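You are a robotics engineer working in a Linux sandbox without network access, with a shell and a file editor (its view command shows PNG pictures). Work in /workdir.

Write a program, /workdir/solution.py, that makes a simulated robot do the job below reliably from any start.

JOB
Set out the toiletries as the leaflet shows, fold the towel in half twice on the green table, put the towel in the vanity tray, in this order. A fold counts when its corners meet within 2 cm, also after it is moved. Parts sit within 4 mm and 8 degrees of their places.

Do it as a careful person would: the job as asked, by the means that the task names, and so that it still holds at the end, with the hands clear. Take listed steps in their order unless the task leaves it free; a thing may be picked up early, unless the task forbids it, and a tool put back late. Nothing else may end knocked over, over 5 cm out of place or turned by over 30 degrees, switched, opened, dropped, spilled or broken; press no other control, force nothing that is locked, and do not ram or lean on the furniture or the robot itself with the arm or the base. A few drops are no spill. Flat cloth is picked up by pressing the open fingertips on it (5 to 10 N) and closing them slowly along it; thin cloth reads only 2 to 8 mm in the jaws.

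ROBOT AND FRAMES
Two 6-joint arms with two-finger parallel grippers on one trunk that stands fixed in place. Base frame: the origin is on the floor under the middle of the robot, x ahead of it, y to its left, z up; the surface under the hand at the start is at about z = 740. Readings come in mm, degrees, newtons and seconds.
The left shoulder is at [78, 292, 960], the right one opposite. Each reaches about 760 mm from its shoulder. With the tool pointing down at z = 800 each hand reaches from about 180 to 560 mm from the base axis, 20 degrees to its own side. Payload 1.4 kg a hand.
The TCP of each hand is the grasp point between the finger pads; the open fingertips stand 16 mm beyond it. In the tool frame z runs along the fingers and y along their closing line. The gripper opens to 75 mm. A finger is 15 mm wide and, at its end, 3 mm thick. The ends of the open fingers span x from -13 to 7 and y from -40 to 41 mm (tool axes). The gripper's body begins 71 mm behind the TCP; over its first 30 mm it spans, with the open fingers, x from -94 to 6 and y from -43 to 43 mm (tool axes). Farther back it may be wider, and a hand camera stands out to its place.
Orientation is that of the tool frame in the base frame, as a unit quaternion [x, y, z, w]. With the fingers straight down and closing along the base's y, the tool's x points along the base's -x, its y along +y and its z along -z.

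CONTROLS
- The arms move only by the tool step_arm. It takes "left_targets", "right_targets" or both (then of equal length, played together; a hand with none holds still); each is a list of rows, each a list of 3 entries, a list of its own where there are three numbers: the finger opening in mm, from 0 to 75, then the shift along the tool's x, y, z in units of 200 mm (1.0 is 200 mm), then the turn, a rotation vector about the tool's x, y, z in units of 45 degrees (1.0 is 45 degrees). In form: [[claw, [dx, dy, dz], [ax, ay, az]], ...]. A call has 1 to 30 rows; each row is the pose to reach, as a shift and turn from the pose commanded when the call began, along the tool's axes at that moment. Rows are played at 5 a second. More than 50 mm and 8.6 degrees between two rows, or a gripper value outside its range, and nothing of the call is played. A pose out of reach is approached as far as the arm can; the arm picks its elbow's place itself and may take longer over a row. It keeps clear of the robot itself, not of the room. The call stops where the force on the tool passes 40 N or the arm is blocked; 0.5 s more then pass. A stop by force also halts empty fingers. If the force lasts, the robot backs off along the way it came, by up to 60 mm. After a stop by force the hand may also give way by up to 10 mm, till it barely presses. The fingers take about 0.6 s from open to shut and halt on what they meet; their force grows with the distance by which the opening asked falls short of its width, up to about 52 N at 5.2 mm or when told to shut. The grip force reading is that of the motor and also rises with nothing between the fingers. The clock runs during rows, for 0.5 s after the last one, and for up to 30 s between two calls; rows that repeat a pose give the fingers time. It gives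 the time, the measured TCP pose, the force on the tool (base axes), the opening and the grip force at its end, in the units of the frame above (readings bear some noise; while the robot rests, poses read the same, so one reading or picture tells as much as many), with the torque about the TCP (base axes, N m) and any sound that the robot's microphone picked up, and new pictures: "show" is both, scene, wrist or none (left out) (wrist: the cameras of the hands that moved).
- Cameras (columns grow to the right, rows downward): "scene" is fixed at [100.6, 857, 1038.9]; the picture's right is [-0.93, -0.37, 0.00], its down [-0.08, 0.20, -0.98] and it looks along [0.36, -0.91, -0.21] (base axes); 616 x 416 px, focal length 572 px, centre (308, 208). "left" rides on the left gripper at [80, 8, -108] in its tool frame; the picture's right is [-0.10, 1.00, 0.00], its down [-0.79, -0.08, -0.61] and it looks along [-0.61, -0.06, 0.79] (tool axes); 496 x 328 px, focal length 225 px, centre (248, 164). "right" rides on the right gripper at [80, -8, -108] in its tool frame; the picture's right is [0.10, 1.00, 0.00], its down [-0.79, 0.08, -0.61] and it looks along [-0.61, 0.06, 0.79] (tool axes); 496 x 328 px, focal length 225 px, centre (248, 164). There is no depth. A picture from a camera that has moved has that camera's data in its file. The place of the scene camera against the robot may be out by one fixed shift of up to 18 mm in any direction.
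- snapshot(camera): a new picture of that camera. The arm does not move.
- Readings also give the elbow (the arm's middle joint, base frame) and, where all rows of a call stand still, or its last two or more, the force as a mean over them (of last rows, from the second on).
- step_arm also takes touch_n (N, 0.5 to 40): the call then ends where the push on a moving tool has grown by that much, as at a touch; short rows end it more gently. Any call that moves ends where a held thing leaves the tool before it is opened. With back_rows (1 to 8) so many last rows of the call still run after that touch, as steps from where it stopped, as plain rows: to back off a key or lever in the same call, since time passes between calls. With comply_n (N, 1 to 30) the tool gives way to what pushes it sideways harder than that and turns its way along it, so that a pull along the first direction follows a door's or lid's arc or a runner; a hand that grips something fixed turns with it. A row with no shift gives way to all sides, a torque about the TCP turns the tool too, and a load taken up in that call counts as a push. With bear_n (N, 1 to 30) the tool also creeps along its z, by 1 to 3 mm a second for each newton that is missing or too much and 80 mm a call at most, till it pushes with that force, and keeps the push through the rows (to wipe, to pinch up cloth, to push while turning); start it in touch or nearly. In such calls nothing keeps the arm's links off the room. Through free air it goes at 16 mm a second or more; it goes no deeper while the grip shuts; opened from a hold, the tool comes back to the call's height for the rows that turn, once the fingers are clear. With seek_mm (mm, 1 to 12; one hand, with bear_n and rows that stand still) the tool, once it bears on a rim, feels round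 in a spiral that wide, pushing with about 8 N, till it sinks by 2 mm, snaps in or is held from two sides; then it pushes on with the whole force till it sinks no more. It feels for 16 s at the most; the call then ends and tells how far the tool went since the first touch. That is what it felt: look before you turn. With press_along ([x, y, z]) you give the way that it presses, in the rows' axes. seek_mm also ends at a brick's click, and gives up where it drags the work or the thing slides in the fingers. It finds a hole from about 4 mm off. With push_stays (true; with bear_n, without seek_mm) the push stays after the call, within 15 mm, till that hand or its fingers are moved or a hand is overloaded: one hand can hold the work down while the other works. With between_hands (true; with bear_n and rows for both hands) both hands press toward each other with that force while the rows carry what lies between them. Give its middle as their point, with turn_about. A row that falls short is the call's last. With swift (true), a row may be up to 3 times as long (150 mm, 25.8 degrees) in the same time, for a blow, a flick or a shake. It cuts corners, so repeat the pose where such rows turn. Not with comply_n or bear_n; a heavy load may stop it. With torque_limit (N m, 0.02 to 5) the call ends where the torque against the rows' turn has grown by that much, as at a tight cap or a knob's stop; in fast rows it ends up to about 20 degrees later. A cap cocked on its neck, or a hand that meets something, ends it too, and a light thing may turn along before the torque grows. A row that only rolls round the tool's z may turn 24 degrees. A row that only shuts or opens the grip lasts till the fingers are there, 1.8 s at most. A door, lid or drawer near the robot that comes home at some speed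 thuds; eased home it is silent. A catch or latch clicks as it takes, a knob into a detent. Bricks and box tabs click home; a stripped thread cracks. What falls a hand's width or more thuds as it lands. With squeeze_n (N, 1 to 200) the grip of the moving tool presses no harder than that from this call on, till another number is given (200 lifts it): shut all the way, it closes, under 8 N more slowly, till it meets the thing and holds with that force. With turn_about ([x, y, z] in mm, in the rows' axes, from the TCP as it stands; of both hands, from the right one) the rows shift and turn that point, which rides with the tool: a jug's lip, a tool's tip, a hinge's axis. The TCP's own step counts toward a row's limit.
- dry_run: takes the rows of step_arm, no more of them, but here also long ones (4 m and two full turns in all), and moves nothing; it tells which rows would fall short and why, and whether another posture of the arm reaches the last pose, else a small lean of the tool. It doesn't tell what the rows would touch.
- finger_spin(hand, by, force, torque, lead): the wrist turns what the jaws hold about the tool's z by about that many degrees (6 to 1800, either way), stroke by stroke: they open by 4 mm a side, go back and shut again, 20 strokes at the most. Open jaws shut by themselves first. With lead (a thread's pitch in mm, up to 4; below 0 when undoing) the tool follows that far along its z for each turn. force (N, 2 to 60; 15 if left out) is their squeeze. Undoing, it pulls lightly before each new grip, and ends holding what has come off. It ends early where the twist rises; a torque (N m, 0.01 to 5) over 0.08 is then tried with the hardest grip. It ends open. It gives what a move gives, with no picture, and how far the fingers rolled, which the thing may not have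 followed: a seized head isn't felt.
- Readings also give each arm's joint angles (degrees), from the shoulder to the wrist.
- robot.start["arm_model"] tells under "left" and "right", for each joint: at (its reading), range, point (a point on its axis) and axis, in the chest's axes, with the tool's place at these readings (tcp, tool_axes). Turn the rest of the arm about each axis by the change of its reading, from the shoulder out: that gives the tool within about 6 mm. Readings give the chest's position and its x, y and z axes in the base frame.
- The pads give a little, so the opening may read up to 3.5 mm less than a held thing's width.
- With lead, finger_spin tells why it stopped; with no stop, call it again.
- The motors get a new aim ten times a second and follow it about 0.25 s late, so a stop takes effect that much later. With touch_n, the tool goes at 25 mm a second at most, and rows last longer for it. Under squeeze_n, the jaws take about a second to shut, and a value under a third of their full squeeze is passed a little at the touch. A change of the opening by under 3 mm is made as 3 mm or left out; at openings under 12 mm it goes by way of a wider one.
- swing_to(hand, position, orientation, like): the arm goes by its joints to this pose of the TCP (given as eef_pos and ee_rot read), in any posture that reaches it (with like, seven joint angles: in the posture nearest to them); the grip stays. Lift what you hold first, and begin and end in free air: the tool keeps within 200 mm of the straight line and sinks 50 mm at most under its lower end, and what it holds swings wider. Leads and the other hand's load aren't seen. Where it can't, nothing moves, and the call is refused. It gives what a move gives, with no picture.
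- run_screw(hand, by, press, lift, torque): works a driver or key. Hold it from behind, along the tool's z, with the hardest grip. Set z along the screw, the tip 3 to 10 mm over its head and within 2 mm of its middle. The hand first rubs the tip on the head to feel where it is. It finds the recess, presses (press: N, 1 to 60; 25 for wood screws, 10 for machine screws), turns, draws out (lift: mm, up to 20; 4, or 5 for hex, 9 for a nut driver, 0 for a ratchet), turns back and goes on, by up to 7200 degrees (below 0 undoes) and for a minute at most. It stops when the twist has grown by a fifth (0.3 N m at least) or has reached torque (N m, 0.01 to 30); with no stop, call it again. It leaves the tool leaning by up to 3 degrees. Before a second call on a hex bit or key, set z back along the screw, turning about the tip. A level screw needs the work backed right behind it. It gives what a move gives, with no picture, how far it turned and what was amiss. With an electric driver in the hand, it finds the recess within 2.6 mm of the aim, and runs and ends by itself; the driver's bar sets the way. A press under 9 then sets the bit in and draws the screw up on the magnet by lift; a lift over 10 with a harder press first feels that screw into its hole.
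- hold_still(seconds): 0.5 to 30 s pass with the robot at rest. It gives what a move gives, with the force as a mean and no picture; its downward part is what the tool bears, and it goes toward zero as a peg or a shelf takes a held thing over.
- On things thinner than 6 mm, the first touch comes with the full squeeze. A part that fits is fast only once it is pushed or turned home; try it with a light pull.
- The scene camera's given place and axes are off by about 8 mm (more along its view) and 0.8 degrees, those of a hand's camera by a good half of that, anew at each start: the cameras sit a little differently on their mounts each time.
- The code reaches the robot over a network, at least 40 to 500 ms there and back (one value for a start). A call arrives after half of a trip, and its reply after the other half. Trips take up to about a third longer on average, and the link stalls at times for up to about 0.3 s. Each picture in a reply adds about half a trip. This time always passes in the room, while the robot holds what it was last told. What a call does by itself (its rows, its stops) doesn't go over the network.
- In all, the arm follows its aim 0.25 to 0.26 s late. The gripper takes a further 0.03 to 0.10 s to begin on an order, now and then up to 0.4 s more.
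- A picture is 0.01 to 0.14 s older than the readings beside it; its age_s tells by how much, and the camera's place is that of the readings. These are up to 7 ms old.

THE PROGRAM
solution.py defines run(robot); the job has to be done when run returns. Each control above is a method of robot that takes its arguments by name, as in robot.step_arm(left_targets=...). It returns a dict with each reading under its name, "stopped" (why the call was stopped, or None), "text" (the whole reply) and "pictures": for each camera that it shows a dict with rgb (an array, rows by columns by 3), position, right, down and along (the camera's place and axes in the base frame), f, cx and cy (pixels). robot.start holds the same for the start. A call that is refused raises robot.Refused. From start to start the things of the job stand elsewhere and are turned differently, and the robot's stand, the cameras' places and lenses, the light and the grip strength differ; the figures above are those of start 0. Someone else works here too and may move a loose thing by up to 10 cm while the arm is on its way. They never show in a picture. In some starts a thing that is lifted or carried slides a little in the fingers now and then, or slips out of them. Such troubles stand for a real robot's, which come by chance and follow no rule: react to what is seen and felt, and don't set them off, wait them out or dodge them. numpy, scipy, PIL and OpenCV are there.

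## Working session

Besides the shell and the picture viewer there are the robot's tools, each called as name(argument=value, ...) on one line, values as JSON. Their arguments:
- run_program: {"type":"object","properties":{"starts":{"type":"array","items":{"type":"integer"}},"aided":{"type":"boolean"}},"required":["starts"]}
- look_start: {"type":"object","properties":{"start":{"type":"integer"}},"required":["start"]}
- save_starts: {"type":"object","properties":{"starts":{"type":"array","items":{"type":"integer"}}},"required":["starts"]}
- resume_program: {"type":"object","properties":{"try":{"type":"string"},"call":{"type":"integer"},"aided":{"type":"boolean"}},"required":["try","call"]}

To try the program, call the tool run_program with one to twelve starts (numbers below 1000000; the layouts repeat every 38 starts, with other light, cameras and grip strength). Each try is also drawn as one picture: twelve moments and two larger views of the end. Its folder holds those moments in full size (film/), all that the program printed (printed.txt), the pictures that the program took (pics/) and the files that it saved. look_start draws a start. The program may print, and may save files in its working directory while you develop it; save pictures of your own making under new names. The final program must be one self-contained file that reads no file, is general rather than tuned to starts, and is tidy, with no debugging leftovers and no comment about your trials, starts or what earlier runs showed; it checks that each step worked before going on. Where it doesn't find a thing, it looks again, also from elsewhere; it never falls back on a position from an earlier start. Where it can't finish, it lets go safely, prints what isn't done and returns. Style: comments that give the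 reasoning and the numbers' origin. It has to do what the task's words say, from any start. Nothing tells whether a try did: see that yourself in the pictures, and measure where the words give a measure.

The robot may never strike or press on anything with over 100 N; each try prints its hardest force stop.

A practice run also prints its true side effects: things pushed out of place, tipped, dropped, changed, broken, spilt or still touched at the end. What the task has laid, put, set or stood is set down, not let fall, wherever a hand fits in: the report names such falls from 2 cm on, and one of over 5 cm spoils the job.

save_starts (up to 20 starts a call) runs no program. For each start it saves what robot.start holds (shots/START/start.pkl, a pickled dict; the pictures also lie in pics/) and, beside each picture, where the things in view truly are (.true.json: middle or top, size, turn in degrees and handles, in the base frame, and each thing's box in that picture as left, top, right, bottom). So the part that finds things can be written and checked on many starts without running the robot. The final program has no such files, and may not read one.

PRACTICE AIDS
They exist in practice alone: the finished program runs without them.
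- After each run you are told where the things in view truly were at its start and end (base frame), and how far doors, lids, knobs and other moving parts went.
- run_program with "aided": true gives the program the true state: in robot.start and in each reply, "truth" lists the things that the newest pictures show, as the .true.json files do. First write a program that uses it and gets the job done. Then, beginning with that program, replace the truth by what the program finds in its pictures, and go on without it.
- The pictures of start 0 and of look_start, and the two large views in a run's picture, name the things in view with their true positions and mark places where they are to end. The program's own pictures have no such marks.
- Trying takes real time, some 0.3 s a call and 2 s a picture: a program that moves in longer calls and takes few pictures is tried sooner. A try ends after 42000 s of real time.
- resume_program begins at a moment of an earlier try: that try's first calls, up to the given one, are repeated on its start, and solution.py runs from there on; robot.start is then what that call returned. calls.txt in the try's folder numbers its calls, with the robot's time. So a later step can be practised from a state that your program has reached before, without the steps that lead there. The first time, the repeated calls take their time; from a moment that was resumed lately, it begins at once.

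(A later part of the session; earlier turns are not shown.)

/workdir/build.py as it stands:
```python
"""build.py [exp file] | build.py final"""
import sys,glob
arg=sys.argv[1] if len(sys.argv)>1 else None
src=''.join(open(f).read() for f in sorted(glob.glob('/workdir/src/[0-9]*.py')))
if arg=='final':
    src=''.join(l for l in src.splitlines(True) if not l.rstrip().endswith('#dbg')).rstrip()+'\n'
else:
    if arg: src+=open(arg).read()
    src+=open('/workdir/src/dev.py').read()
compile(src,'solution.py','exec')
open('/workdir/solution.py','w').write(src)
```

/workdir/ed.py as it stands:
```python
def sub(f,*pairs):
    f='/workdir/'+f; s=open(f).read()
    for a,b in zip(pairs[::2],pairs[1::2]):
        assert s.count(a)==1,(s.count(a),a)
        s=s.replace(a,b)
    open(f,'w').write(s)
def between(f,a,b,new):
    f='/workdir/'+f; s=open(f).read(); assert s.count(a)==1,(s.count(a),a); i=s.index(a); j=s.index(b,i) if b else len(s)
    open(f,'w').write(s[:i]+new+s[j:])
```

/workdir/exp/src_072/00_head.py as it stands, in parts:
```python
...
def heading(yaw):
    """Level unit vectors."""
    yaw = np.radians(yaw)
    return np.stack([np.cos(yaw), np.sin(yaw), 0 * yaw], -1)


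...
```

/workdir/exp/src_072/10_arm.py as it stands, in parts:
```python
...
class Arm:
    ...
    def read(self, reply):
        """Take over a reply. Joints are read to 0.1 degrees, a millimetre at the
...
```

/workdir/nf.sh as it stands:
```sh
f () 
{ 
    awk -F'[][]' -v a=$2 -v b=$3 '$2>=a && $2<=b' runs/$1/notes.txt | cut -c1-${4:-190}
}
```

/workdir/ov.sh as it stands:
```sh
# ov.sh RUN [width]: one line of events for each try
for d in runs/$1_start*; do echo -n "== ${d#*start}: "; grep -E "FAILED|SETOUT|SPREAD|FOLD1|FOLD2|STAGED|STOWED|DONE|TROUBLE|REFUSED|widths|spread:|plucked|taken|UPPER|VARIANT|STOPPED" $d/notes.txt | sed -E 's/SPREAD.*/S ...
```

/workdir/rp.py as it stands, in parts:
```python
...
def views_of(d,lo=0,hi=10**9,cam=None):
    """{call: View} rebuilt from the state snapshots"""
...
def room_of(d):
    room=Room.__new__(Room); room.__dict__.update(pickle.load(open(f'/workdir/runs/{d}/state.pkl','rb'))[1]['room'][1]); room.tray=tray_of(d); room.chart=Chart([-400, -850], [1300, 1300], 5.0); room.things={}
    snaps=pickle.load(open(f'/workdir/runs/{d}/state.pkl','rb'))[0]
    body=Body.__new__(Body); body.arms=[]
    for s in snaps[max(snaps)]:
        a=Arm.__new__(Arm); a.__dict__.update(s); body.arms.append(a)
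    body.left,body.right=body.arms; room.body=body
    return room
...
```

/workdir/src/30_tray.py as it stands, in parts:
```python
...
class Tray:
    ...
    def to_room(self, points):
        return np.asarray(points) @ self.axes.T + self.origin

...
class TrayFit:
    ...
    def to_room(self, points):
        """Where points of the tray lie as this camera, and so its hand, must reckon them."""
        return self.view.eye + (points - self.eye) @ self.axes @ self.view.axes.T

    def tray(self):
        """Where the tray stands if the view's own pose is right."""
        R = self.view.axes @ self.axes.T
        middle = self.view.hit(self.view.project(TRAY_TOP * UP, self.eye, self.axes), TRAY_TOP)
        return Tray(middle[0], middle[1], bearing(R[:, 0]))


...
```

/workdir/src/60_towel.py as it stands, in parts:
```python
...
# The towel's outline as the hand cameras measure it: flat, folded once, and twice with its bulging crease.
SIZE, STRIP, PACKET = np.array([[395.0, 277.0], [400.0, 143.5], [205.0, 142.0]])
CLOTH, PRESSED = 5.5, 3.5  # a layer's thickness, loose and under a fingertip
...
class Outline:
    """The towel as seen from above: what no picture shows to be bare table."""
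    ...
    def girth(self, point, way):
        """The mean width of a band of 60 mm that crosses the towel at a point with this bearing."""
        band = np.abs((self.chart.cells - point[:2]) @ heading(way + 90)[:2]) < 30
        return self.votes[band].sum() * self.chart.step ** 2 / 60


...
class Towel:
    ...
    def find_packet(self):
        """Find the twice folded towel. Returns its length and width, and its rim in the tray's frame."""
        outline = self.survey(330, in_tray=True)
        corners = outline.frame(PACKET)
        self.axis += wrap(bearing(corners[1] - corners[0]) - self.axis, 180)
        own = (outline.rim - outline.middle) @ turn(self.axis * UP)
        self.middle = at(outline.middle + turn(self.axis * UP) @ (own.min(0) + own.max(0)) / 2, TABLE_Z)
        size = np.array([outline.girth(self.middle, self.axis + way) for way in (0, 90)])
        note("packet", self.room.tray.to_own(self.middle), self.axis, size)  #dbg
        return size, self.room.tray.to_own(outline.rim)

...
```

View /workdir/v/a.png

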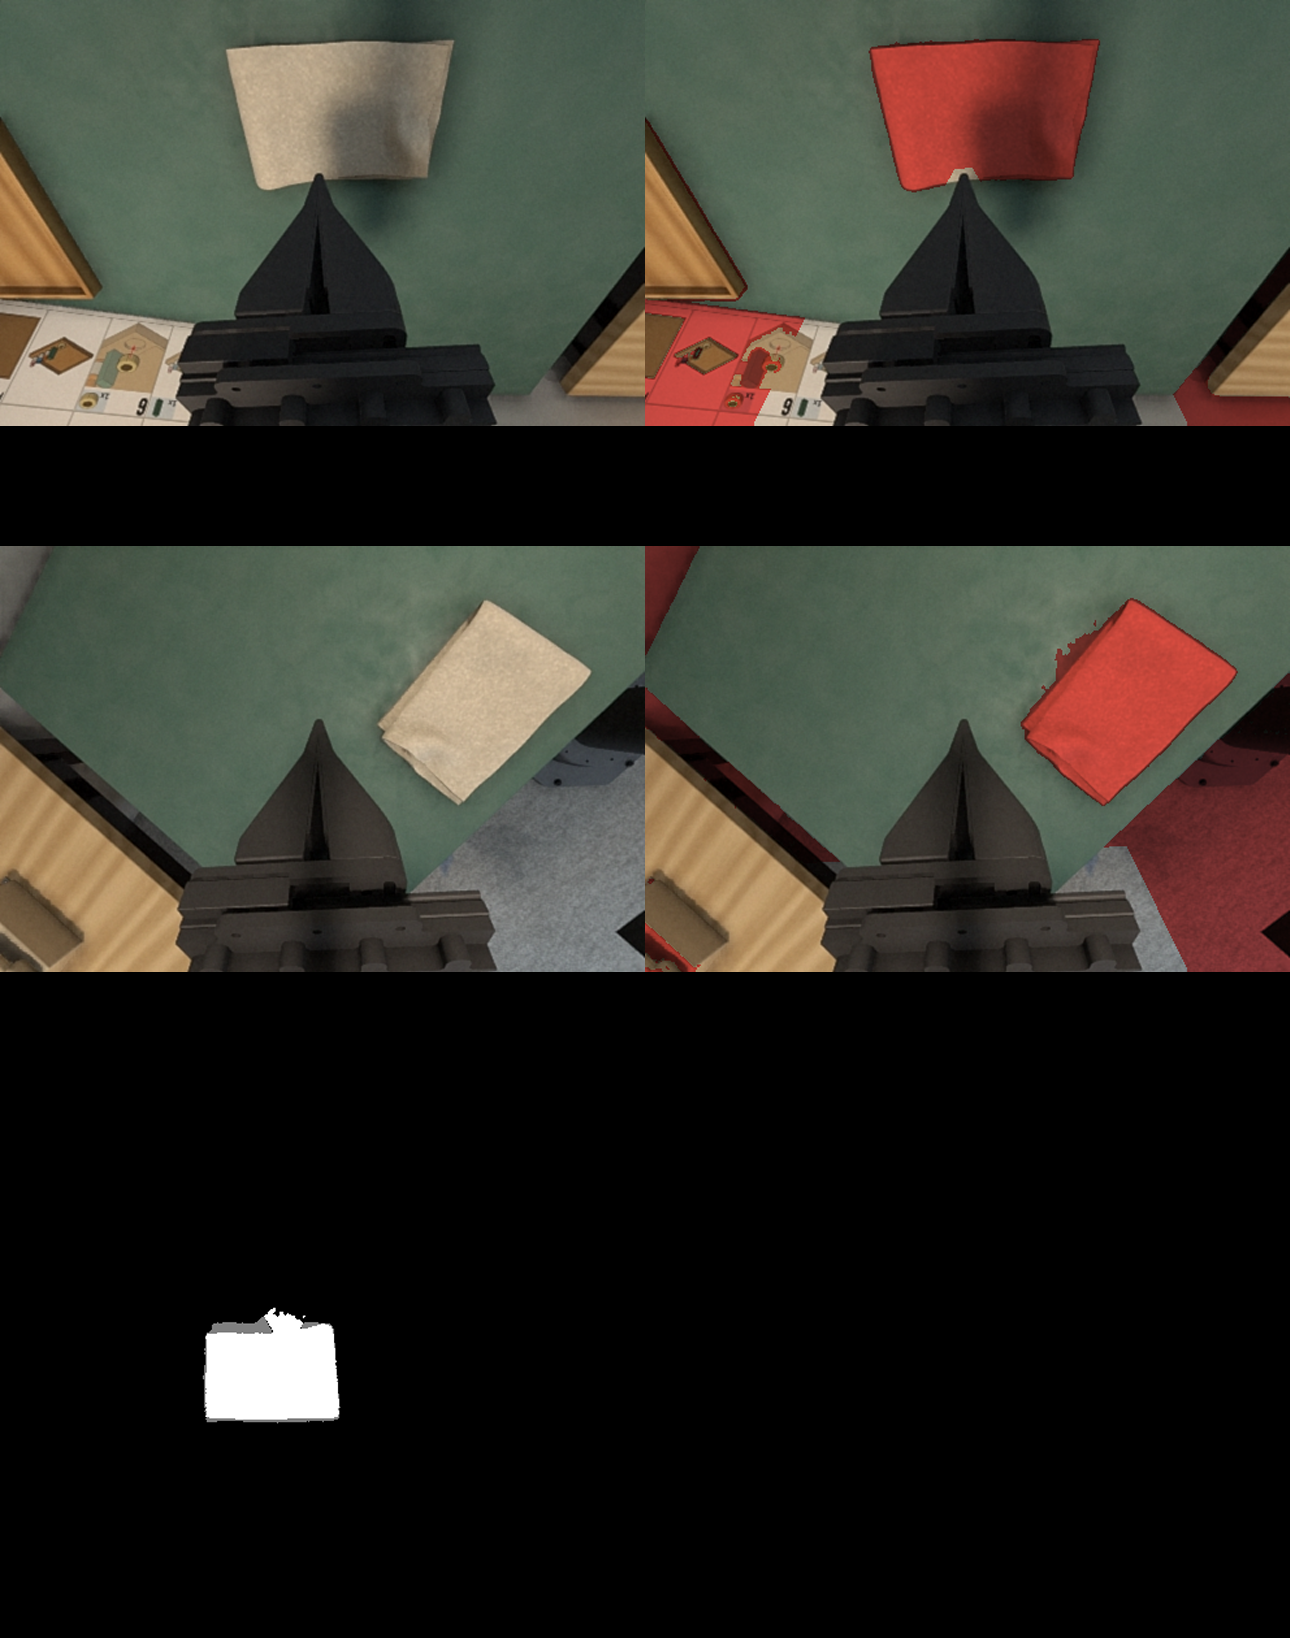

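```bash
cd /workdir && cat > mo7.py <<'E'
from rp import *
import re
from multiprocessing import Pool
def one(d):
    out=[]; L=open(f'runs/{d}/notes.txt').read().splitlines(); room=room_of(d); n=0; state=''
    for l in L:
        m=re.match(r'\[(\d+)\] shot (\d+)',l)
        if m: n=int(m[2])
        if 'FOLD2' in l: state=l.split(' D ')[1]
        m=re.match(r'\[(\d+)\] packet \[(.*?)\] (\S+) \[(.*)\]',l)
        if m and state:
            i=int(m[1]); mid=room.tray.to_room(np.array(m[2].split(),float)); ax=float(m[3])
            V=list(views_of(d,i-30,i).values())[-n:]
            o=Outline(room,V,mid,True)
            g=np.array([[o.girth(mid+s*r*heading(ax+w+90),ax+w) for s in (-1,0,1)] for w,r in ((0,35),(90,65))])
            out.append((d,i,state,g.ravel().round(),np.median(g,1).round())); state=''
    return out
ds=[d[5:] for r in ('070','071','072','073') for d in sorted(glob.glob(f'runs/{r}_start*'))]
R=sum(Pool(2).map(one,ds),[])
G=np.array([r[3] for r in R]); M=np.array([r[4] for r in R]); print(len(R),G.mean(0),G.std(0),M.mean(0),M.std(0))
for r in R:
    if max(np.abs(r[4]-PACKET).max(),np.abs(r[3][[1,4]]-PACKET).max())>6: print(*r)
E
python3 mo7.py
```

```text
46 [196.28 202.26 204.67 140.   143.3  143.02] [4.27 2.42 2.81 1.82 3.43 2.63] [202.24 142.11] [2.48 2.01]
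070_start1031 368 [17] [190. 201. 205. 137. 151. 142.] [201. 142.]
070_start1035 2377 [18] [196. 202. 204. 142. 150. 145.] [202. 145.]
072_start1053 402 [11] [194. 196. 195. 139. 145. 152.] [195. 145.]
073_start1066 464 [13] [195. 196. 196. 142. 144. 149.] [196. 144.]
073_start1068 546 [7] [191. 198. 200. 138. 144. 141.] [198. 141.]
073_start1069 406 [18] [178. 201. 205. 141. 157. 148.] [201. 148.]
```

```bash
cd /workdir && python3 - <<'E'
from ed import *
sub('src/60_towel.py',
'''        size = np.array([outline.girth(self.middle, self.axis + way) for way in (0, 90)])
''',
'''        # Its sheen on the table can pass for cloth, so three bands are measured each way.
        size = np.median([[outline.girth(self.middle + part * width * heading(self.axis + way + 90), self.axis + way)
                           for part in (-0.3, 0, 0.3)] for way, width in zip((0, 90), PACKET[::-1])], 1)
''','[205.0, 142.0]])','[203.0, 142.0]])')
E
grep -n "PACKET" src/*.py; python3 build.py
```

```text
src/60_towel.py:4:SIZE, STRIP, PACKET = np.array([[395.0, 277.0], [400.0, 143.5], [203.0, 142.0]])
src/60_towel.py:672:        corners = outline.frame(PACKET)
src/60_towel.py:678:                           for part in (-0.3, 0, 0.3)] for way, width in zip((0, 90), PACKET[::-1])], 1)
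src/60_towel.py:684:        if np.abs(size - PACKET).max() > 14:
```

run_program(starts=[1065,1069,1074,1075,1076,1077,1078,1079,1080,1081,1082,1083], aided=true)

```text
start 1065: the program ran to its end; ended at 822 s after 536 calls; force stops 0; side effects: none; picture: runs/074_start1065/film.png
truly, at the start (base frame, mm): lotion bottle middle [430.0, 69.0, 779.0], turned 90.0 degrees; mouthwash bottle middle [443.0, -75.0, 779.0], turned 164.0 degrees; bath gel bottle middle [449.0, -278.0, 779.0], turned 85.0 degrees; dental kit middle [400.0, -147.0, 785.0], turned -89.0 degrees; wrapped soap middle [543.0, -404.0, 750.0], turned -158.0 degrees; towel middle [536.0, 372.0, 762.0], its own corners [[544.0, 408.0, 743.0], [600.0, 292.0, 743.0], [539.0, 264.0, 770.0], [454.0, 470.0, 743.0]], 30% lying open; green table top [730.0, 170.0, 740.0], turned -90.0 degrees; vanity tray top [620.0, -91.0, 746.0], turned -90.0 degrees; vanity tray middle [620.0, -125.0, 752.0], turned -90.0 degrees
truly, at the end (base frame, mm): lotion bottle middle [730.0, -228.0, 787.0], turned 42.0 degrees; mouthwash bottle middle [679.0, -229.0, 787.0], turned -172.0 degrees; bath gel bottle middle [630.0, -228.0, 787.0], turned 75.0 degrees; dental kit middle [581.0, -229.0, 793.0], turned -90.0 degrees; wrapped soap middle [519.0, -230.0, 768.0], turned -165.0 degrees; towel middle [578.0, -97.0, 759.0], its own corners [[520.0, 6.0, 749.0], [523.0, -7.0, 769.0], [532.0, 8.0, 767.0], [522.0, 4.0, 757.0]], 26% lying open; green table top [730.0, 170.0, 740.0], turned -90.0 degrees; vanity tray top [620.0, -91.0, 746.0], turned -90.0 degrees

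start 1069: the program ran to its end; ended at 792 s after 453 calls; force stops 0; side effects: none; picture: runs/074_start1069/film.png
truly, at the start (base frame, mm): lotion bottle middle [373.0, -16.0, 779.0], turned 157.0 degrees; mouthwash bottle middle [424.0, 129.0, 779.0], turned 86.0 degrees; bath gel bottle middle [393.0, -82.0, 779.0], turned 153.0 degrees; dental kit middle [385.0, -136.0, 785.0], turned -83.0 degrees; wrapped soap middle [479.0, -381.0, 750.0], turned -97.0 degrees; towel middle [518.0, 203.0, 762.0], its own corners [[519.0, 237.0, 743.0], [584.0, 131.0, 744.0], [510.0, 98.0, 772.0], [426.0, 290.0, 743.0]], 28% lying open; green table top [680.0, 120.0, 740.0], turned -90.0 degrees; vanity tray top [570.0, -141.0, 746.0], turned -90.0 degrees
truly, at the end (base frame, mm): lotion bottle middle [680.0, -278.0, 787.0], turned 135.0 degrees; mouthwash bottle middle [631.0, -279.0, 787.0], turned 30.0 degrees; bath gel bottle middle [581.0, -279.0, 787.0], turned -143.0 degrees; dental kit middle [529.0, -278.0, 793.0], turned -90.0 degrees; wrapped soap middle [470.0, -278.0, 768.0], turned -92.0 degrees; towel middle [523.0, -143.0, 759.0], its own corners [[456.0, -51.0, 749.0], [455.0, -56.0, 770.0], [457.0, -43.0, 766.0], [457.0, -50.0, 756.0]], 27% lying open; green table top [680.0, 120.0, 740.0], turned -90.0 degrees; vanity tray top [570.0, -141.0, 746.0], turned -90.0 degrees; vanity tray middle [570.0, -175.0, 752.0], turned -90.0 degrees

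start 1074: the program ran to its end; ended at 786 s after 470 calls; force stops 0; side effects: none; picture: runs/074_start1074/film.png
truly, at the start (base frame, mm): lotion bottle middle [420.0, 73.0, 779.0], turned 79.0 degrees; mouthwash bottle middle [453.0, -490.0, 779.0], turned 81.0 degrees; bath gel bottle middle [371.0, -204.0, 779.0], turned -110.0 degrees; dental kit middle [534.0, -460.0, 785.0], turned -132.0 degrees; wrapped soap middle [370.0, -373.0, 750.0], turned -84.0 degrees; towel middle [490.0, 242.0, 761.0], its own corners [[485.0, 281.0, 743.0], [577.0, 193.0, 743.0], [535.0, 138.0, 770.0], [385.0, 306.0, 743.0]], 31% lying open; green table top [680.0, 70.0, 740.0], turned -90.0 degrees; vanity tray top [570.0, -191.0, 746.0], turned -90.0 degrees; vanity tray middle [570.0, -225.0, 752.0], turned -90.0 degrees
truly, at the end (base frame, mm): lotion bottle middle [680.0, -329.0, 787.0], turned 26.0 degrees; mouthwash bottle middle [629.0, -327.0, 787.0], turned 103.0 degrees; bath gel bottle middle [581.0, -328.0, 787.0], turned -131.0 degrees; dental kit middle [530.0, -328.0, 793.0], turned -91.0 degrees; wrapped soap middle [469.0, -329.0, 768.0], turned -75.0 degrees; towel middle [529.0, -191.0, 759.0], its own corners [[460.0, -99.0, 749.0], [459.0, -105.0, 773.0], [462.0, -93.0, 766.0], [463.0, -97.0, 755.0]], 26% lying open; green table top [680.0, 70.0, 740.0], turned -90.0 degrees; vanity tray top [570.0, -191.0, 746.0], turned -90.0 degrees; vanity tray middle [570.0, -225.0, 752.0], turned -90.0 degrees

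start 1075: the program ran to its end; ended at 1224 s after 692 calls; force stops 0; side effects: none; picture: runs/074_start1075/film.png
truly, at the start (base frame, mm): lotion bottle middle [330.0, -195.0, 779.0], turned 93.0 degrees; mouthwash bottle middle [295.0, -38.0, 779.0], turned -113.0 degrees; bath gel bottle middle [358.0, -44.0, 779.0], turned -7.0 degrees; dental kit middle [335.0, -323.0, 785.0], turned 57.0 degrees; wrapped soap middle [385.0, -432.0, 750.0], turned 158.0 degrees; towel middle [460.0, 178.0, 761.0], its own corners [[469.0, 211.0, 743.0], [531.0, 104.0, 743.0], [464.0, 73.0, 748.0], [368.0, 282.0, 743.0]], 31% lying open; green table top [630.0, 70.0, 740.0], turned -90.0 degrees; vanity tray top [520.0, -191.0, 746.0], turned -90.0 degrees; vanity tray middle [520.0, -225.0, 752.0], turned -90.0 degrees
truly, at the end (base frame, mm): lotion bottle middle [630.0, -329.0, 787.0], turned 47.0 degrees; mouthwash bottle middle [580.0, -330.0, 787.0], turned -176.0 degrees; bath gel bottle middle [531.0, -330.0, 787.0], turned -44.0 degrees; dental kit middle [481.0, -330.0, 793.0], turned 90.0 degrees; wrapped soap middle [419.0, -329.0, 768.0], turned -174.0 degrees; towel middle [480.0, -193.0, 759.0], its own corners [[414.0, -93.0, 767.0], [417.0, -98.0, 757.0], [414.0, -102.0, 751.0], [411.0, -104.0, 769.0]], 27% lying open; green table top [630.0, 70.0, 740.0], turned -90.0 degrees; vanity tray top [519.0, -193.0, 746.0], turned -90.0 degrees; vanity tray middle [520.0, -227.0, 752.0], turned -90.0 degrees

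start 1076: the program ran to its end; ended at 855 s after 533 calls; force stops 0; side effects: none; picture: runs/074_start1076/film.png
truly, at the start (base frame, mm): lotion bottle middle [290.0, 30.0, 779.0], turned -125.0 degrees; mouthwash bottle middle [487.0, 19.0, 779.0], turned 154.0 degrees; bath gel bottle middle [298.0, -378.0, 779.0], turned -109.0 degrees; dental kit middle [380.0, -458.0, 785.0], turned -127.0 degrees; wrapped soap middle [368.0, -540.0, 750.0], turned -67.0 degrees; towel middle [415.0, 198.0, 761.0], its own corners [[430.0, 236.0, 743.0], [464.0, 119.0, 744.0], [377.0, 79.0, 743.0], [354.0, 315.0, 743.0]], 31% lying open; green table top [580.0, 20.0, 740.0], turned -90.0 degrees; vanity tray top [470.0, -241.0, 746.0], turned -90.0 degrees; vanity tray middle [470.0, -275.0, 752.0], turned -90.0 degrees
truly, at the end (base frame, mm): lotion bottle middle [579.0, -378.0, 787.0], turned 156.0 degrees; mouthwash bottle middle [530.0, -379.0, 787.0], turned 109.0 degrees; bath gel bottle middle [479.0, -379.0, 787.0], turned -98.0 degrees; dental kit middle [429.0, -378.0, 793.0], turned -90.0 degrees; wrapped soap middle [369.0, -379.0, 768.0], turned -41.0 degrees; towel middle [439.0, -237.0, 759.0], its own corners [[372.0, -144.0, 760.0], [373.0, -147.0, 777.0], [380.0, -144.0, 773.0], [377.0, -144.0, 766.0]], 25% lying open; green table top [580.0, 20.0, 740.0], turned -90.0 degrees; vanity tray top [470.0, -241.0, 746.0], turned -90.0 degrees; vanity tray middle [470.0, -275.0, 752.0], turned -90.0 degrees

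start 1077: the program ran to its end; ended at 921 s after 524 calls; force stops 0; side effects: none; picture: runs/074_start1077/film.png
truly, at the start (base frame, mm): lotion bottle middle [270.0, 115.0, 779.0], turned -143.0 degrees; mouthwash bottle middle [284.0, -80.0, 779.0], turned -58.0 degrees; bath gel bottle middle [272.0, -160.0, 779.0], turned 47.0 degrees; dental kit middle [286.0, -343.0, 785.0], turned 84.0 degrees; wrapped soap middle [260.0, -235.0, 750.0], turned -88.0 degrees; towel middle [490.0, 289.0, 761.0], its own corners [[498.0, 322.0, 743.0], [557.0, 204.0, 743.0], [498.0, 183.0, 768.0], [399.0, 400.0, 743.0]], 30% lying open; green table top [580.0, 170.0, 740.0], turned -90.0 degrees; vanity tray top [470.0, -91.0, 746.0], turned -90.0 degrees; vanity tray middle [470.0, -125.0, 752.0], turned -90.0 degrees
truly, at the end (base frame, mm): lotion bottle middle [581.0, -227.0, 787.0], turned 153.0 degrees; mouthwash bottle middle [530.0, -228.0, 787.0], turned -115.0 degrees; bath gel bottle middle [479.0, -228.0, 787.0], turned 19.0 degrees; dental kit middle [431.0, -229.0, 793.0], turned 91.0 degrees; wrapped soap middle [370.0, -230.0, 768.0], turned -155.0 degrees; towel middle [436.0, -89.0, 759.0], its own corners [[373.0, 6.0, 756.0], [367.0, 1.0, 771.0], [375.0, 9.0, 770.0], [374.0, 5.0, 762.0]], 27% lying open; green table top [580.0, 170.0, 740.0], turned -90.0 degrees; vanity tray top [470.0, -91.0, 746.0], turned -90.0 degrees; vanity tray middle [470.0, -125.0, 752.0], turned -90.0 degrees

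start 1078: the program ran to its end; ended at 775 s after 496 calls; force stops 0; side effects: none; picture: runs/074_start1078/film.png
truly, at the start (base frame, mm): lotion bottle middle [405.0, 69.0, 779.0], turned -114.0 degrees; mouthwash bottle middle [339.0, -371.0, 779.0], turned -129.0 degrees; bath gel bottle middle [312.0, -265.0, 779.0], turned 114.0 degrees; dental kit middle [335.0, -155.0, 785.0], turned -96.0 degrees; wrapped soap middle [453.0, -19.0, 750.0], turned 155.0 degrees; towel middle [496.0, 232.0, 763.0], its own corners [[497.0, 270.0, 743.0], [568.0, 167.0, 744.0], [500.0, 126.0, 768.0], [399.0, 317.0, 743.0]], 28% lying open; green table top [630.0, 70.0, 740.0], turned -90.0 degrees; vanity tray top [520.0, -191.0, 746.0], turned -90.0 degrees; vanity tray middle [520.0, -225.0, 752.0], turned -90.0 degrees
truly, at the end (base frame, mm): lotion bottle middle [629.0, -328.0, 787.0], turned -155.0 degrees; mouthwash bottle middle [581.0, -328.0, 787.0], turned -98.0 degrees; bath gel bottle middle [529.0, -329.0, 787.0], turned 78.0 degrees; dental kit middle [480.0, -328.0, 793.0], turned -90.0 degrees; wrapped soap middle [419.0, -329.0, 768.0], turned 122.0 degrees; towel middle [482.0, -199.0, 760.0], its own corners [[419.0, -104.0, 749.0], [414.0, -115.0, 777.0], [415.0, -105.0, 767.0], [429.0, -123.0, 753.0]], 26% lying open; green table top [630.0, 70.0, 740.0], turned -90.0 degrees; vanity tray top [520.0, -191.0, 746.0], turned -90.0 degrees; vanity tray middle [520.0, -225.0, 752.0], turned -90.0 degrees

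start 1079: the program ran to its end; ended at 851 s after 512 calls; force stops 0; side effects: none; picture: runs/074_start1079/film.png
truly, at the start (base frame, mm): lotion bottle middle [565.0, 114.0, 779.0], turned 4.0 degrees; mouthwash bottle middle [372.0, -79.0, 779.0], turned -161.0 degrees; bath gel bottle middle [460.0, -393.0, 779.0], turned -28.0 degrees; dental kit middle [347.0, -332.0, 785.0], turned -27.0 degrees; wrapped soap middle [381.0, -211.0, 750.0], turned -54.0 degrees; towel middle [590.0, 283.0, 762.0], its own corners [[591.0, 318.0, 743.0], [655.0, 212.0, 744.0], [584.0, 178.0, 767.0], [499.0, 371.0, 743.0]], 27% lying open; green table top [680.0, 120.0, 740.0], turned -90.0 degrees; vanity tray top [570.0, -141.0, 746.0], turned -90.0 degrees; vanity tray middle [570.0, -175.0, 752.0], turned -90.0 degrees
truly, at the end (base frame, mm): lotion bottle middle [679.0, -279.0, 787.0], turned -38.0 degrees; mouthwash bottle middle [631.0, -278.0, 787.0], turned 170.0 degrees; bath gel bottle middle [579.0, -278.0, 787.0], turned -10.0 degrees; dental kit middle [529.0, -279.0, 793.0], turned -90.0 degrees; wrapped soap middle [471.0, -279.0, 768.0], turned -67.0 degrees; towel middle [526.0, -139.0, 759.0], its own corners [[457.0, -48.0, 749.0], [456.0, -52.0, 772.0], [461.0, -42.0, 768.0], [460.0, -46.0, 760.0]], 26% lying open; green table top [680.0, 120.0, 740.0], turned -90.0 degrees; vanity tray top [570.0, -141.0, 746.0], turned -90.0 degrees; vanity tray middle [570.0, -175.0, 752.0], turned -90.0 degrees

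start 1080: the program ran to its end; ended at 774 s after 474 calls; force stops 0; side effects: none; picture: runs/074_start1080/film.png
truly, at the start (base frame, mm): lotion bottle middle [335.0, 105.0, 779.0], turned 105.0 degrees; mouthwash bottle middle [391.0, 128.0, 779.0], turned -112.0 degrees; bath gel bottle middle [267.0, -137.0, 779.0], turned -45.0 degrees; dental kit middle [266.0, -340.0, 785.0], turned 44.0 degrees; wrapped soap middle [391.0, -355.0, 750.0], turned -179.0 degrees; towel middle [445.0, 325.0, 762.0], its own corners [[455.0, 360.0, 743.0], [507.0, 245.0, 744.0], [432.0, 222.0, 775.0], [371.0, 429.0, 743.0]], 28% lying open; green table top [580.0, 120.0, 740.0], turned -90.0 degrees; vanity tray top [470.0, -141.0, 746.0], turned -90.0 degrees; vanity tray middle [470.0, -175.0, 752.0], turned -90.0 degrees
truly, at the end (base frame, mm): lotion bottle middle [580.0, -279.0, 787.0], turned 46.0 degrees; mouthwash bottle middle [529.0, -279.0, 787.0], turned -163.0 degrees; bath gel bottle middle [481.0, -279.0, 787.0], turned -76.0 degrees; dental kit middle [430.0, -278.0, 793.0], turned 90.0 degrees; wrapped soap middle [369.0, -279.0, 768.0], turned -115.0 degrees; towel middle [433.0, -144.0, 759.0], its own corners [[363.0, -47.0, 751.0], [362.0, -59.0, 769.0], [365.0, -60.0, 762.0], [367.0, -48.0, 762.0]], 26% lying open; green table top [580.0, 120.0, 740.0], turned -90.0 degrees; vanity tray top [470.0, -141.0, 746.0], turned -90.0 degrees; vanity tray middle [470.0, -175.0, 752.0], turned -90.0 degrees

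start 1081: the program ran to its end; ended at 1479 s after 761 calls; force stops 0; side effects: none; picture: runs/074_start1081/film.png
truly, at the start (base frame, mm): lotion bottle middle [343.0, 144.0, 779.0], turned -38.0 degrees; mouthwash bottle middle [360.0, -269.0, 779.0], turned 141.0 degrees; bath gel bottle middle [286.0, 198.0, 779.0], turned 143.0 degrees; dental kit middle [213.0, -78.0, 785.0], turned -50.0 degrees; wrapped soap middle [214.0, -268.0, 750.0], turned 136.0 degrees; towel middle [309.0, 397.0, 760.0], its own corners [[325.0, 437.0, 743.0], [358.0, 317.0, 744.0], [266.0, 276.0, 743.0], [247.0, 525.0, 743.0]], 32% lying open; green table top [530.0, 220.0, 740.0], turned -90.0 degrees; vanity tray top [420.0, -41.0, 746.0], turned -90.0 degrees; vanity tray middle [420.0, -75.0, 752.0], turned -90.0 degrees; leaflet middle [702.0, 84.0, 873.0], turned -97.0 degrees
truly, at the end (base frame, mm): lotion bottle middle [531.0, -178.0, 787.0], turned -77.0 degrees; mouthwash bottle middle [481.0, -177.0, 787.0], turned 134.0 degrees; bath gel bottle middle [430.0, -179.0, 787.0], turned 88.0 degrees; dental kit middle [381.0, -179.0, 793.0], turned -90.0 degrees; wrapped soap middle [321.0, -179.0, 768.0], turned -131.0 degrees; towel middle [387.0, -47.0, 759.0], its own corners [[323.0, 47.0, 749.0], [323.0, 42.0, 773.0], [327.0, 56.0, 760.0], [324.0, 50.0, 755.0]], 25% lying open; green table top [530.0, 220.0, 740.0], turned -90.0 degrees; vanity tray top [420.0, -41.0, 746.0], turned -90.0 degrees; vanity tray middle [420.0, -75.0, 752.0], turned -90.0 degrees

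start 1082: the program ran to its end; ended at 796 s after 502 calls; force stops 0; side effects: none; picture: runs/074_start1082/film.png
truly, at the start (base frame, mm): lotion bottle middle [430.0, 13.0, 779.0], turned 128.0 degrees; mouthwash bottle middle [344.0, -117.0, 779.0], turned 152.0 degrees; bath gel bottle middle [405.0, -411.0, 779.0], turned -161.0 degrees; dental kit middle [360.0, -515.0, 785.0], turned 126.0 degrees; wrapped soap middle [334.0, -284.0, 750.0], turned 35.0 degrees; towel middle [524.0, 188.0, 762.0], its own corners [[514.0, 224.0, 743.0], [621.0, 156.0, 743.0], [572.0, 96.0, 769.0], [410.0, 230.0, 743.0]], 28% lying open; green table top [630.0, 70.0, 740.0], turned -90.0 degrees; vanity tray top [520.0, -191.0, 746.0], turned -90.0 degrees; vanity tray middle [520.0, -225.0, 752.0], turned -90.0 degrees
truly, at the end (base frame, mm): lotion bottle middle [629.0, -328.0, 787.0], turned 94.0 degrees; mouthwash bottle middle [580.0, -329.0, 787.0], turned 117.0 degrees; bath gel bottle middle [531.0, -328.0, 787.0], turned -138.0 degrees; dental kit middle [480.0, -329.0, 793.0], turned -90.0 degrees; wrapped soap middle [420.0, -329.0, 768.0], turned 24.0 degrees; towel middle [479.0, -191.0, 759.0], its own corners [[410.0, -104.0, 749.0], [407.0, -105.0, 768.0], [407.0, -96.0, 762.0], [412.0, -101.0, 755.0]], 26% lying open; green table top [630.0, 70.0, 740.0], turned -90.0 degrees; vanity tray top [520.0, -191.0, 746.0], turned -90.0 degrees; vanity tray middle [520.0, -225.0, 752.0], turned -90.0 degrees

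start 1083: the program ran to its end; ended at 1249 s after 715 calls; force stops 0; side effects: none; picture: runs/074_start1083/film.png
truly, at the start (base frame, mm): lotion bottle middle [235.0, 246.0, 779.0], turned -159.0 degrees; mouthwash bottle middle [397.0, 119.0, 779.0], turned -100.0 degrees; bath gel bottle middle [389.0, 295.0, 779.0], turned -135.0 degrees; dental kit middle [433.0, 67.0, 785.0], turned -46.0 degrees; wrapped soap middle [536.0, -25.0, 750.0], turned -45.0 degrees; towel middle [313.0, 524.0, 761.0], its own corners [[291.0, 548.0, 743.0], [411.0, 520.0, 744.0], [382.0, 442.0, 765.0], [192.0, 518.0, 743.0]], 29% lying open; green table top [467.0, 495.0, 740.0], turned -45.0 degrees; vanity tray top [573.0, 233.0, 746.0], turned -45.0 degrees
truly, at the end (base frame, mm): lotion bottle middle [749.0, 213.0, 787.0], turned -177.0 degrees; mouthwash bottle middle [714.0, 177.0, 787.0], turned -74.0 degrees; bath gel bottle middle [677.0, 142.0, 787.0], turned -140.0 degrees; dental kit middle [642.0, 106.0, 793.0], turned -44.0 degrees; wrapped soap middle [601.0, 65.0, 768.0], turned -4.0 degrees; towel middle [240.0, 490.0, 743.0], its own corners [[235.0, 721.0, 749.0], [462.0, 398.0, 744.0], [226.0, 252.0, 743.0], [15.0, 571.0, 743.0]], 99% lying open; green table top [467.0, 495.0, 740.0], turned -45.0 degrees; vanity tray top [574.0, 233.0, 746.0], turned -45.0 degrees
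Stopped, since the left arm did not get to its goal. Not done: fold the towel twice and put it in the tray.
```

```bash
cd /workdir && bash ov.sh 074 600; python3 an8.py 074; source nf.sh; grep -n "SPREAD" runs/074_start1083/notes.txt | head -2; awk '/SPREAD/{c++} c==1' runs/074_start1083/notes.txt | cut -c1-200 | head -24
```

```text
== 1065: [232] SETOUT [379] SPREAD [408] FOLD1 [2, 10] [418] widths [142.6 145.1] [442] FOLD2 [17] [496] STAGED 16 [529] STOWED 17 [536] DONE 
== 1069: [231] SETOUT [304] SPREAD [333] FOLD1 [5, 14] [347] widths [142.2 143.9] [371] FOLD2 [17] [420] STAGED 17 [446] STOWED 13 [453] DONE 
== 1074: [222] SETOUT [329] SPREAD [357] FOLD1 [6, 17] [367] widths [142.6 143. ] [391] FOLD2 [14] [437] STAGED 14 [463] STOWED 12 [470] DONE 
== 1075: [217] SETOUT [311] SPREAD [339] FOLD1 [2, 26] [362] widths [142.1 143. ] [386] FOLD2 [16] [397] FAILED 2 the second fold is askew [418] plucked [532] SPREAD [543] STOPPED (left hand): the held thing left the tool [546] STOPPED (right hand): the held thing left the tool [566] FOLD1 [15, 8] [589] widths [142.6 140.8] [613] FOLD2 [16] [659] STAGED 15 [685] STOWED 11 [692] DONE 
== 1076: [260] SETOUT [384] SPREAD [412] FOLD1 [3, 20] [425] widths [140.4 141.8] [449] FOLD2 [6] [500] STAGED 8 [526] STOWED 7 [533] DONE 
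== 1077: [132] STOPPED (right hand): the held thing left the tool [136] TROUBLE (right hand): the held thing left the tool [248] SETOUT [377] SPREAD [405] FOLD1 [1, 20] [418] widths [141.5 144. ] [442] FOLD2 [10] [491] STAGED 11 [517] STOWED 11 [524] DONE 
== 1078: [230] SETOUT [355] SPREAD [383] FOLD1 [25, 17] [396] widths [143.9 142.2] [420] FOLD2 [25] [463] STAGED 24 [489] STOWED 22 [496] DONE 
== 1079: [243] SETOUT [365] SPREAD [393] FOLD1 [7, 16] [406] widths [143.7 144.7] [430] FOLD2 [13] [479] STAGED 13 [505] STOWED 11 [512] DONE 
== 1080: [244] SETOUT [327] SPREAD [355] FOLD1 [4, 21] [368] widths [143.1 146. ] [392] FOLD2 [13] [441] STAGED 12 [467] STOWED 13 [474] DONE 
== 1081: [192] TROUBLE the soap is not between the fingers [242] SETOUT [374] SPREAD [390] REFUSED swing_to it found no way there; nothing moved [390] FAILED 0 the right arm did not get to its goal [396] REFUSED swing_to it found no way there; nothing moved [612] SPREAD [641] FOLD1 [4, 11] [654] widths [141.1 141.7] [678] FOLD2 [12] [728] STAGED 12 [754] STOWED 14 [761] DONE 
== 1082: [258] SETOUT [356] SPREAD [384] FOLD1 [3, 17] [397] widths [141.9 144.8] [421] FOLD2 [11] [469] STAGED 11 [495] STOWED 8 [502] DONE 
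== 1083: [320] SETOUT [574] SPREAD [585] FAILED 0 the right arm did not get to its goal [595] FAILED 0 the left arm did not get to its goal [604] SPREAD [614] FAILED 0 the right arm did not get to its goal [624] FAILED 0 the left arm did not get to its goal [633] SPREAD [643] FAILED 0 the right arm did not get to its goal [653] FAILED 0 the left arm did not get to its goal [662] SPREAD [673] FAILED 0 the right arm did not get to its goal [683] FAILED 0 the left arm did not get to its goal [692] SPREAD [703] FAILED 0 the right arm did not get to its goal [713] FAILED 0 the left arm did not get to its go
074_start1065 [-1  2  4  9] [-2  3  4 11 -2 -5] 17 [  2  -2  12   3   4 -13] 17
074_start1069 [ 1  5 -3 14] [ 1  6  1 17  0  3] 17 [ 1  1  1  8 -1 -5] 13
074_start1074 [ 4  5 -3 17] [ 3  5  1 11 -1 -3] 14 [ 3  2  2  6 -1 -6] 12
074_start1075 [ 3  7  0 15] [ 2  8 -4 15 -6  4] 15 [ 3  4  0  9 -3 -2] 11
074_start1076 [ 3  1 -1 20] [ 2  1  4  1  0 -4] 6 [ 5  0  8  0  1 -3] 8
074_start1077 [ 1  1  0 20] [ 1  1 -1  4 -5 -5] 9 [ 1 -1  2  3 -6 -5] 11
074_start1078 [  7 -24  -4  17] [  7 -23  -3   0  -1 -10] 25 [ 10 -19  -4  -1  -5 -11] 22
074_start1079 [ 2  6 -3 16] [ 2  6  4 10 -2 -2] 13 [ 3  2  4  6 -1 -4] 11
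074_start1080 [ 3  3 -6 21] [ 3  2 -3 -6 -5 -8] 12 [  4  -1   2 -13  -1 -12] 13
074_start1081 [ 0  4 -2 11] [-1  4  0 11  0 -1] 12 [ 1  3  4  9  0 -5] 14
074_start1082 [ 1  3 -7 15] [ 1  2 -3  9  4  0] 11 [ 2  3 -3  8 -3 -1] 9
[ 2.2  1.2 -2.3 15.9  1.7  1.4  0.   7.5 -1.6 -2.8 14.1  3.2 -0.7  2.5  3.5 -1.5 -6.1 13.2]
[2.1 8.2 2.9 3.6 2.2 8.  2.9 6.6 2.7 4.1 4.6 2.5 6.1 4.3 6.2 2.6 3.9 4. ]
260:[574] SPREAD [[ 23.4 581.2 745.5] [238.5 249.9 745.5]]
273:[604] SPREAD [[ 23.5 582.8 745.5] [238.7 251.5 745.5]]
[574] SPREAD [[ 23.4 581.2 745.5] [238.5 249.9 745.5]]
[583]   corner left [ 14.7 581.3 742.8] -9.60 [0.83 1.  ]
[583]   corner right [229.1 253.7 742.8] 78.00 [0.75 0.81]
[583] hover [[78,286,9],[213,-85,4],[-53,-165,3],[-173,198,3]]   D []
[584]    >> step_arm right hand out of reach, approached as far as the arm can: row 7 (row 7: the arm would meet the robot's body; short by 9.0 mm and 1.0 degrees)
[585] FAILED 0 the right arm did not get to its goal
[587] site [242.6 423.6 740. ] 15 [-105.  410.  740.] 127.52 127.52
[594]    >> step_arm left hand out of reach, approached as far as the arm can: row 1 (row 1: joint 4 at its end (1 is at the shoulder); short by 29.0 mm and 2.0 degrees)
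[595] FAILED 0 the left arm did not get to its goal
[595] site [242.6 423.6 740. ] 15 [-105.  410.  740.] 127.52 127.52
[604] shot 3 cover 1.09 [[244. 720. 749.] [471. 397. 744.] [234. 251. 743.] [ 24. 570. 743.]] 0.99
[604] misses [[ 3.05 10.28] [ 1.54  5.38]] plain [401.4 383.8] 1 tired 0
[604] stroke [ 3.6   6.59 10.17  0.22  0.    0.   20.  ] lack 3.99
```

```bash
cd /workdir && cat src/40_room.py
```

```text
# ---------------------------------------------------------------- the room

CRUISE = 900.0  # a hand at this height passes over everything on the table but the leaflet
NO_LOAD = np.zeros((0, 4))


class Chart:
    """A grid of square cells on the level, for maps."""

    def __init__(self, low, high, step):
        self.low, self.step = np.array(low[:2], float), step
        self.cells = grid(np.arange(low[0], high[0], step), np.arange(low[1], high[1], step))

    def read(self, image, points):
        return pick(image, ((points[..., :2] - self.low) / self.step)[..., ::-1])

    @staticmethod
    def hull(mask):
        corners = cv2.convexHull(np.argwhere(mask)[:, ::-1].astype(np.int32))
        return cv2.fillConvexPoly(np.zeros(mask.shape, np.uint8), corners, 1) > 0

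    def depth(self, mask):
        """How far each cell lies inside the mask; below zero outside."""
        return (ndimage.distance_transform_edt(mask) - ndimage.distance_transform_edt(~mask)
                + np.where(mask, -0.5, 0.5)) * self.step


def largest(mask):
    labels = ndimage.label(mask)[0]
    return labels == np.bincount(labels.ravel(), minlength=2)[1:].argmax() + 1


class Room:
    """Where the table is, what stands on it, and how the hands get about without meeting anything."""

    def __init__(self, body, tray, views):
        self.body, self.tray = body, tray
        self.chart = Chart([-400, -850], [1300, 1300], 5.0)
        self.green = self.seen = 0
        self.things = {}  # name: balls (x, y, z, radius)
        self.add(views)
        for arm in body.arms:  # look on toward the table's ends, as far as the way is known to be free
            for swung in (-20, -45, -70, -95):
                q = PARKED + [swung, 0, 0, 0, 0, 0]
                p, R = arm.pose(q)
                if self.clearance(arm, p, R) < 20 or self.chart.read(self.table, p - 250 * R[:, 0]) < 0:
                    break
                body.swing({arm: q})
                views.append(body.look(arm))
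                self.add(views[-1:])

    def add(self, views):
        chart, cells = self.chart, at(self.chart.cells, TABLE_Z)
        for view in views:
            green = ndimage.binary_opening(view.table() & (np.hypot(view.red, view.blue) < 0.12), iterations=2)
            self.green = self.green + (view.sample(green, cells) > 0.5)
            self.seen = self.seen + (view.sample(view.free, cells) > 0.5)
        own = self.tray.to_own(cells)[..., :2]
        tray = (np.abs(own) < TRAY_HALF + 4).all(-1)
        top = largest((self.green > 0) | tray)
        top = chart.hull(top & (self.green >= np.maximum(2, 0.8 * self.seen)))
        # Behind the tray, whatever hides the table is the leaflet's stand. Beyond the table there may be
        # walls, except on the robot's side.
        stand = top & (own[..., 0] > TRAY_HALF[0] + 4) & (self.green < np.maximum(1, 0.25 * self.seen))
        stand = ndimage.binary_opening(stand, np.ones((9, 9)))
        shoulders = np.min([norm(chart.cells - arm.base[:2]) for arm in self.body.arms], 0) < 130
        self.air, self.stand = chart.depth(chart.hull(top | shoulders)), chart.depth(stand)
        self.table = chart.depth(top & ~stand)
        self.place_tray(self.tray)

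    def place_tray(self, tray):
        beside = (np.abs(tray.to_own(at(self.chart.cells, 0.0))[..., :2]) > TRAY_HALF + 4).any(-1)
        for balls in self.things.values():  # what is in the tray goes along with it
            if self.tray.ground(balls[0, :3]) > TABLE_Z:
                balls[:, :3] = tray.to_room(self.tray.to_own(balls[:, :3]))
        self.tray, self.bare = tray, self.chart.depth((self.table > 0) & beside)

    def tray_astray(self, views):
        """Whether the views show table where the tray should be, or wood beside it."""
        ring = heading(np.arange(0, 360, 3.0))[:, :2]
        ring /= np.abs(ring).max(1, keepdims=True)
        inside, outside = (self.tray.to_room(at(ring * (TRAY_HALF + more), TABLE_Z + 12)) for more in (-8, 22))
        return any(view.sample(view.table(), inside).sum() + view.sample(view.wood(), outside).sum() > 14
                   for view in views)

    def look_at_tray(self):
        """The tray is loose. Take over a new place for it if a picture fits that clearly better. Returns the views."""
        tray, fits, views = self.tray, [], self.look(self.tray.to_room([-65, -45, TRAY_TOP]))
        if not views:
            raise Failure("there is no room to look at the tray")
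        for view in views:
            _, x, y, yaw = spot_tray(view)
            guess = Tray(x, y, tray.yaw + wrap(yaw - tray.yaw, 90))
            guess.filled = tray.filled
            fits += [TrayFit(view, tray, True, 0.3), TrayFit(view, guess, False, 0.3)]
        shifts = [norm(fit.tray().to_room(SEATS) - tray.to_room(SEATS)).max() for fit in fits]
        shift, fit = max(zip(shifts, fits), key=lambda pair: pair[1].count * (1.4 if pair[0] < 6 else 1))
        note("tray", [fit.count for fit in fits], np.array(shifts))  #dbg
        if shift >= 6 and fit.count > 60:
            self.place_tray(fit.tray())
        return views

    def clearance(self, arm, p, R, gap=OPEN, ignore=(), load=NO_LOAD):
        """For each pose, how far the hand and its load stay from everything. The fingers may touch table and tray."""
        balls = np.r_[hand_balls(gap), load]
        centres, radii = p[..., None, :] + balls[:, :3] @ np.swapaxes(R, -1, -2), balls[:, 3]
        beside = norm(np.maximum(np.abs(self.tray.to_own(centres)) - [*TRAY_HALF, TRAY_TOP], 0))
        ground = np.minimum(beside, centres[..., 2] - TABLE_Z)
        lean = 0.4 * (centres[..., 2:] - TABLE_Z) * self.tray.axes[:, 0]  # the leaflet leans back by 22 degrees
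        stand = -self.chart.read(self.stand, centres - lean)
        room = np.minimum.reduce([self.chart.read(self.air, centres), stand, np.where(radii > 12, ground, np.inf)])
        other = placed_balls(self.body.left if arm is self.body.right else self.body.right)
        return (np.minimum(room, self.distance(centres, ignore, arms=other)) - radii).min(-1)

    def distance(self, points, ignore, **more):
        """From each point to the nearest of the things."""
        balls = np.concatenate([NO_LOAD] + [b for name, b in dict(self.things, **more).items() if name not in ignore])
        return (norm(points[..., None, :] - balls[:, :3]) - balls[:, 3]).min(-1, initial=np.inf)

    def best_pose(self, arm, p, R, cost, gap=OPEN, ignore=(), margin=8.0, elbow=0.0):
        """The index of the cheapest of these poses that is clear and in reach with the elbow bent so far, or None."""
        p = np.broadcast_to(p, (len(R), 3))
        order = np.argsort(cost)
        for some in np.array_split(order, len(order) // 60 + 1):
            some = some[self.clearance(arm, p[some], R[some], gap, ignore) > margin]
            if len(some):
                q, reached = arm.solve(p[some], R[some], margin=5.0)
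                for index in some[reached & (q[:, 2] > elbow)]:
                    return index
        return None

    def travel(self, arm, p, R, heights=(CRUISE, CRUISE + 60), **what):
        """Go to a pose: up, across at the lowest of the heights at which the way is clear, and down."""
        here, goal = arm.pose(), arm.solve(p, R)[0]
        far = norm((here[0] - p)[:2]) > 30 or norm(turn_of(here[1].T @ R)) > 20
        for height in heights:
            ends = [arm.solve(at(place, height), axes, q)[0] if far and place[2] < height else q
                    for place, axes, q in ((*here, arm.q), (p, R, goal))]
            way = np.linspace(*ends, 30)[2:-2]
            if self.clearance(arm, *arm.pose(way), arm.gap, **what).min() > 8 and arm.elbow_room(way).min() > 4:
                break
        if norm(arm.pose(ends[0])[0] - here[0]) > 8:
            self.body.move(arm, arm.pose(ends[0]))
        self.body.swing({arm: np.array([ends[1], goal])})

    def look_at(self, arm, point, distance, side=0.0):
        """Take a picture of a point from as steeply above as the arm reaches, `side` degrees to the left of that."""
        yaw, pitch, lean, share = grid(np.arange(-45, 46, 15), np.arange(-15, 61, 5), [0, 0.5, 1],
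                                       [0.8, 0.9, 1, 1.2]).reshape(-1, 4).T
        R = tool(bearing(point - arm.base) + yaw, pitch, -side * lean)
        # The line of sight through the middle of the strip that the fingers leave free: 17 degrees off the tool's z.
        p = point - apply(R, arm.mount()[0] + distance * share[:, None] * [-0.29, 0.0, 0.96])
        cost = np.abs(pitch + 12) + 0.7 * np.abs(yaw) + 80 * np.abs(share - 1) + (2 * abs(side) + 1) * (1 - lean)
        best = self.best_pose(arm, p, R, cost + 1e3 * (p[:, 2] < TABLE_Z + 60), arm.gap, margin=15.0)
        if best is None:
            return None
        self.travel(arm, p[best], R[best])
        return self.body.look(arm)

    def look_over(self, view, spots, needs):
        """Take another picture like this one, from the posture that shows the most needed of these spots steeply."""
        arm = view.arm
        q = grid(np.arange(-100, 71, 14), [-25, -5, 15, 35], [45, 65, 85, 105], [50, 66, 82], [65, 90, 115],
                 np.arange(-105, 106, 35)).reshape(-1, 6).astype(float)
        p, R = arm.pose(q)
        eye, axes = arm.camera(p, R)
        shown = pick(ndimage.binary_erosion(view.free, iterations=8), view.project(spots, eye[:, None], axes)) > 0.9
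        sight = eye[:, None] - spots
        worth = (shown * unit(sight)[..., 2] / np.maximum(norm(sight), 300) ** 0.5) @ needs
        worth *= (p[:, 2] > TABLE_Z + 100) & (norm(eye - view.eye) > 100)
        best = self.best_pose(arm, p, R, -worth, arm.gap, margin=15.0)
        if best is None:
            raise Failure("there is no room to look around")
        self.travel(arm, p[best], R[best])
        return self.body.look(arm)

    def nearer_arm(self, spot):
        return min(self.body.arms, key=lambda arm: norm(arm.base - spot))

    def look(self, spot):
        """Two pictures of a spot, from either side, by the nearer hand."""
        arm = self.nearer_arm(spot)
        self.make_way(arm)
        if arm.gap:  # shut fingers hide least
            self.body.move(arm, (at(arm.pose()[0], max(CRUISE, arm.pose()[0][2])), arm.pose()[1]))
            self.body.grip(arm, 0)
        return list(filter(None, (self.look_at(arm, spot, 340, side) for side in (-15, 15))))

    def make_way(self, arm):
        self.park(*[other for other in self.body.arms if other is not arm])

    def park(self, *arms):
        """Draw the hands in, swung as far to their own sides as there is room."""
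        for arm in arms:
            q = PARKED + np.outer(np.arange(-30, 21, 5), [1, 0, 0, 0, 0, 0])
            p, R = arm.pose(q)
            best = np.minimum(self.clearance(arm, p, R), 30).argmax()
            if np.abs(arm.q - q[best]).max() > 3:
                self.travel(arm, p[best], R[best])


def placed_balls(arm):
    """Balls that fill out a hand and its forearm where they are now."""
    (p, R), joints, balls = arm.pose(), arm.chain(arm.q)[2][0], hand_balls(arm.gap)
    balls = balls[(balls[:, 3] > 10) | (balls[:, 2] > 0)]
    return np.r_[np.c_[p + balls[:, :3] @ R.T, balls[:, 3] + 15], np.c_[np.linspace(joints[2], joints[3], 5), [65] * 5]]
```

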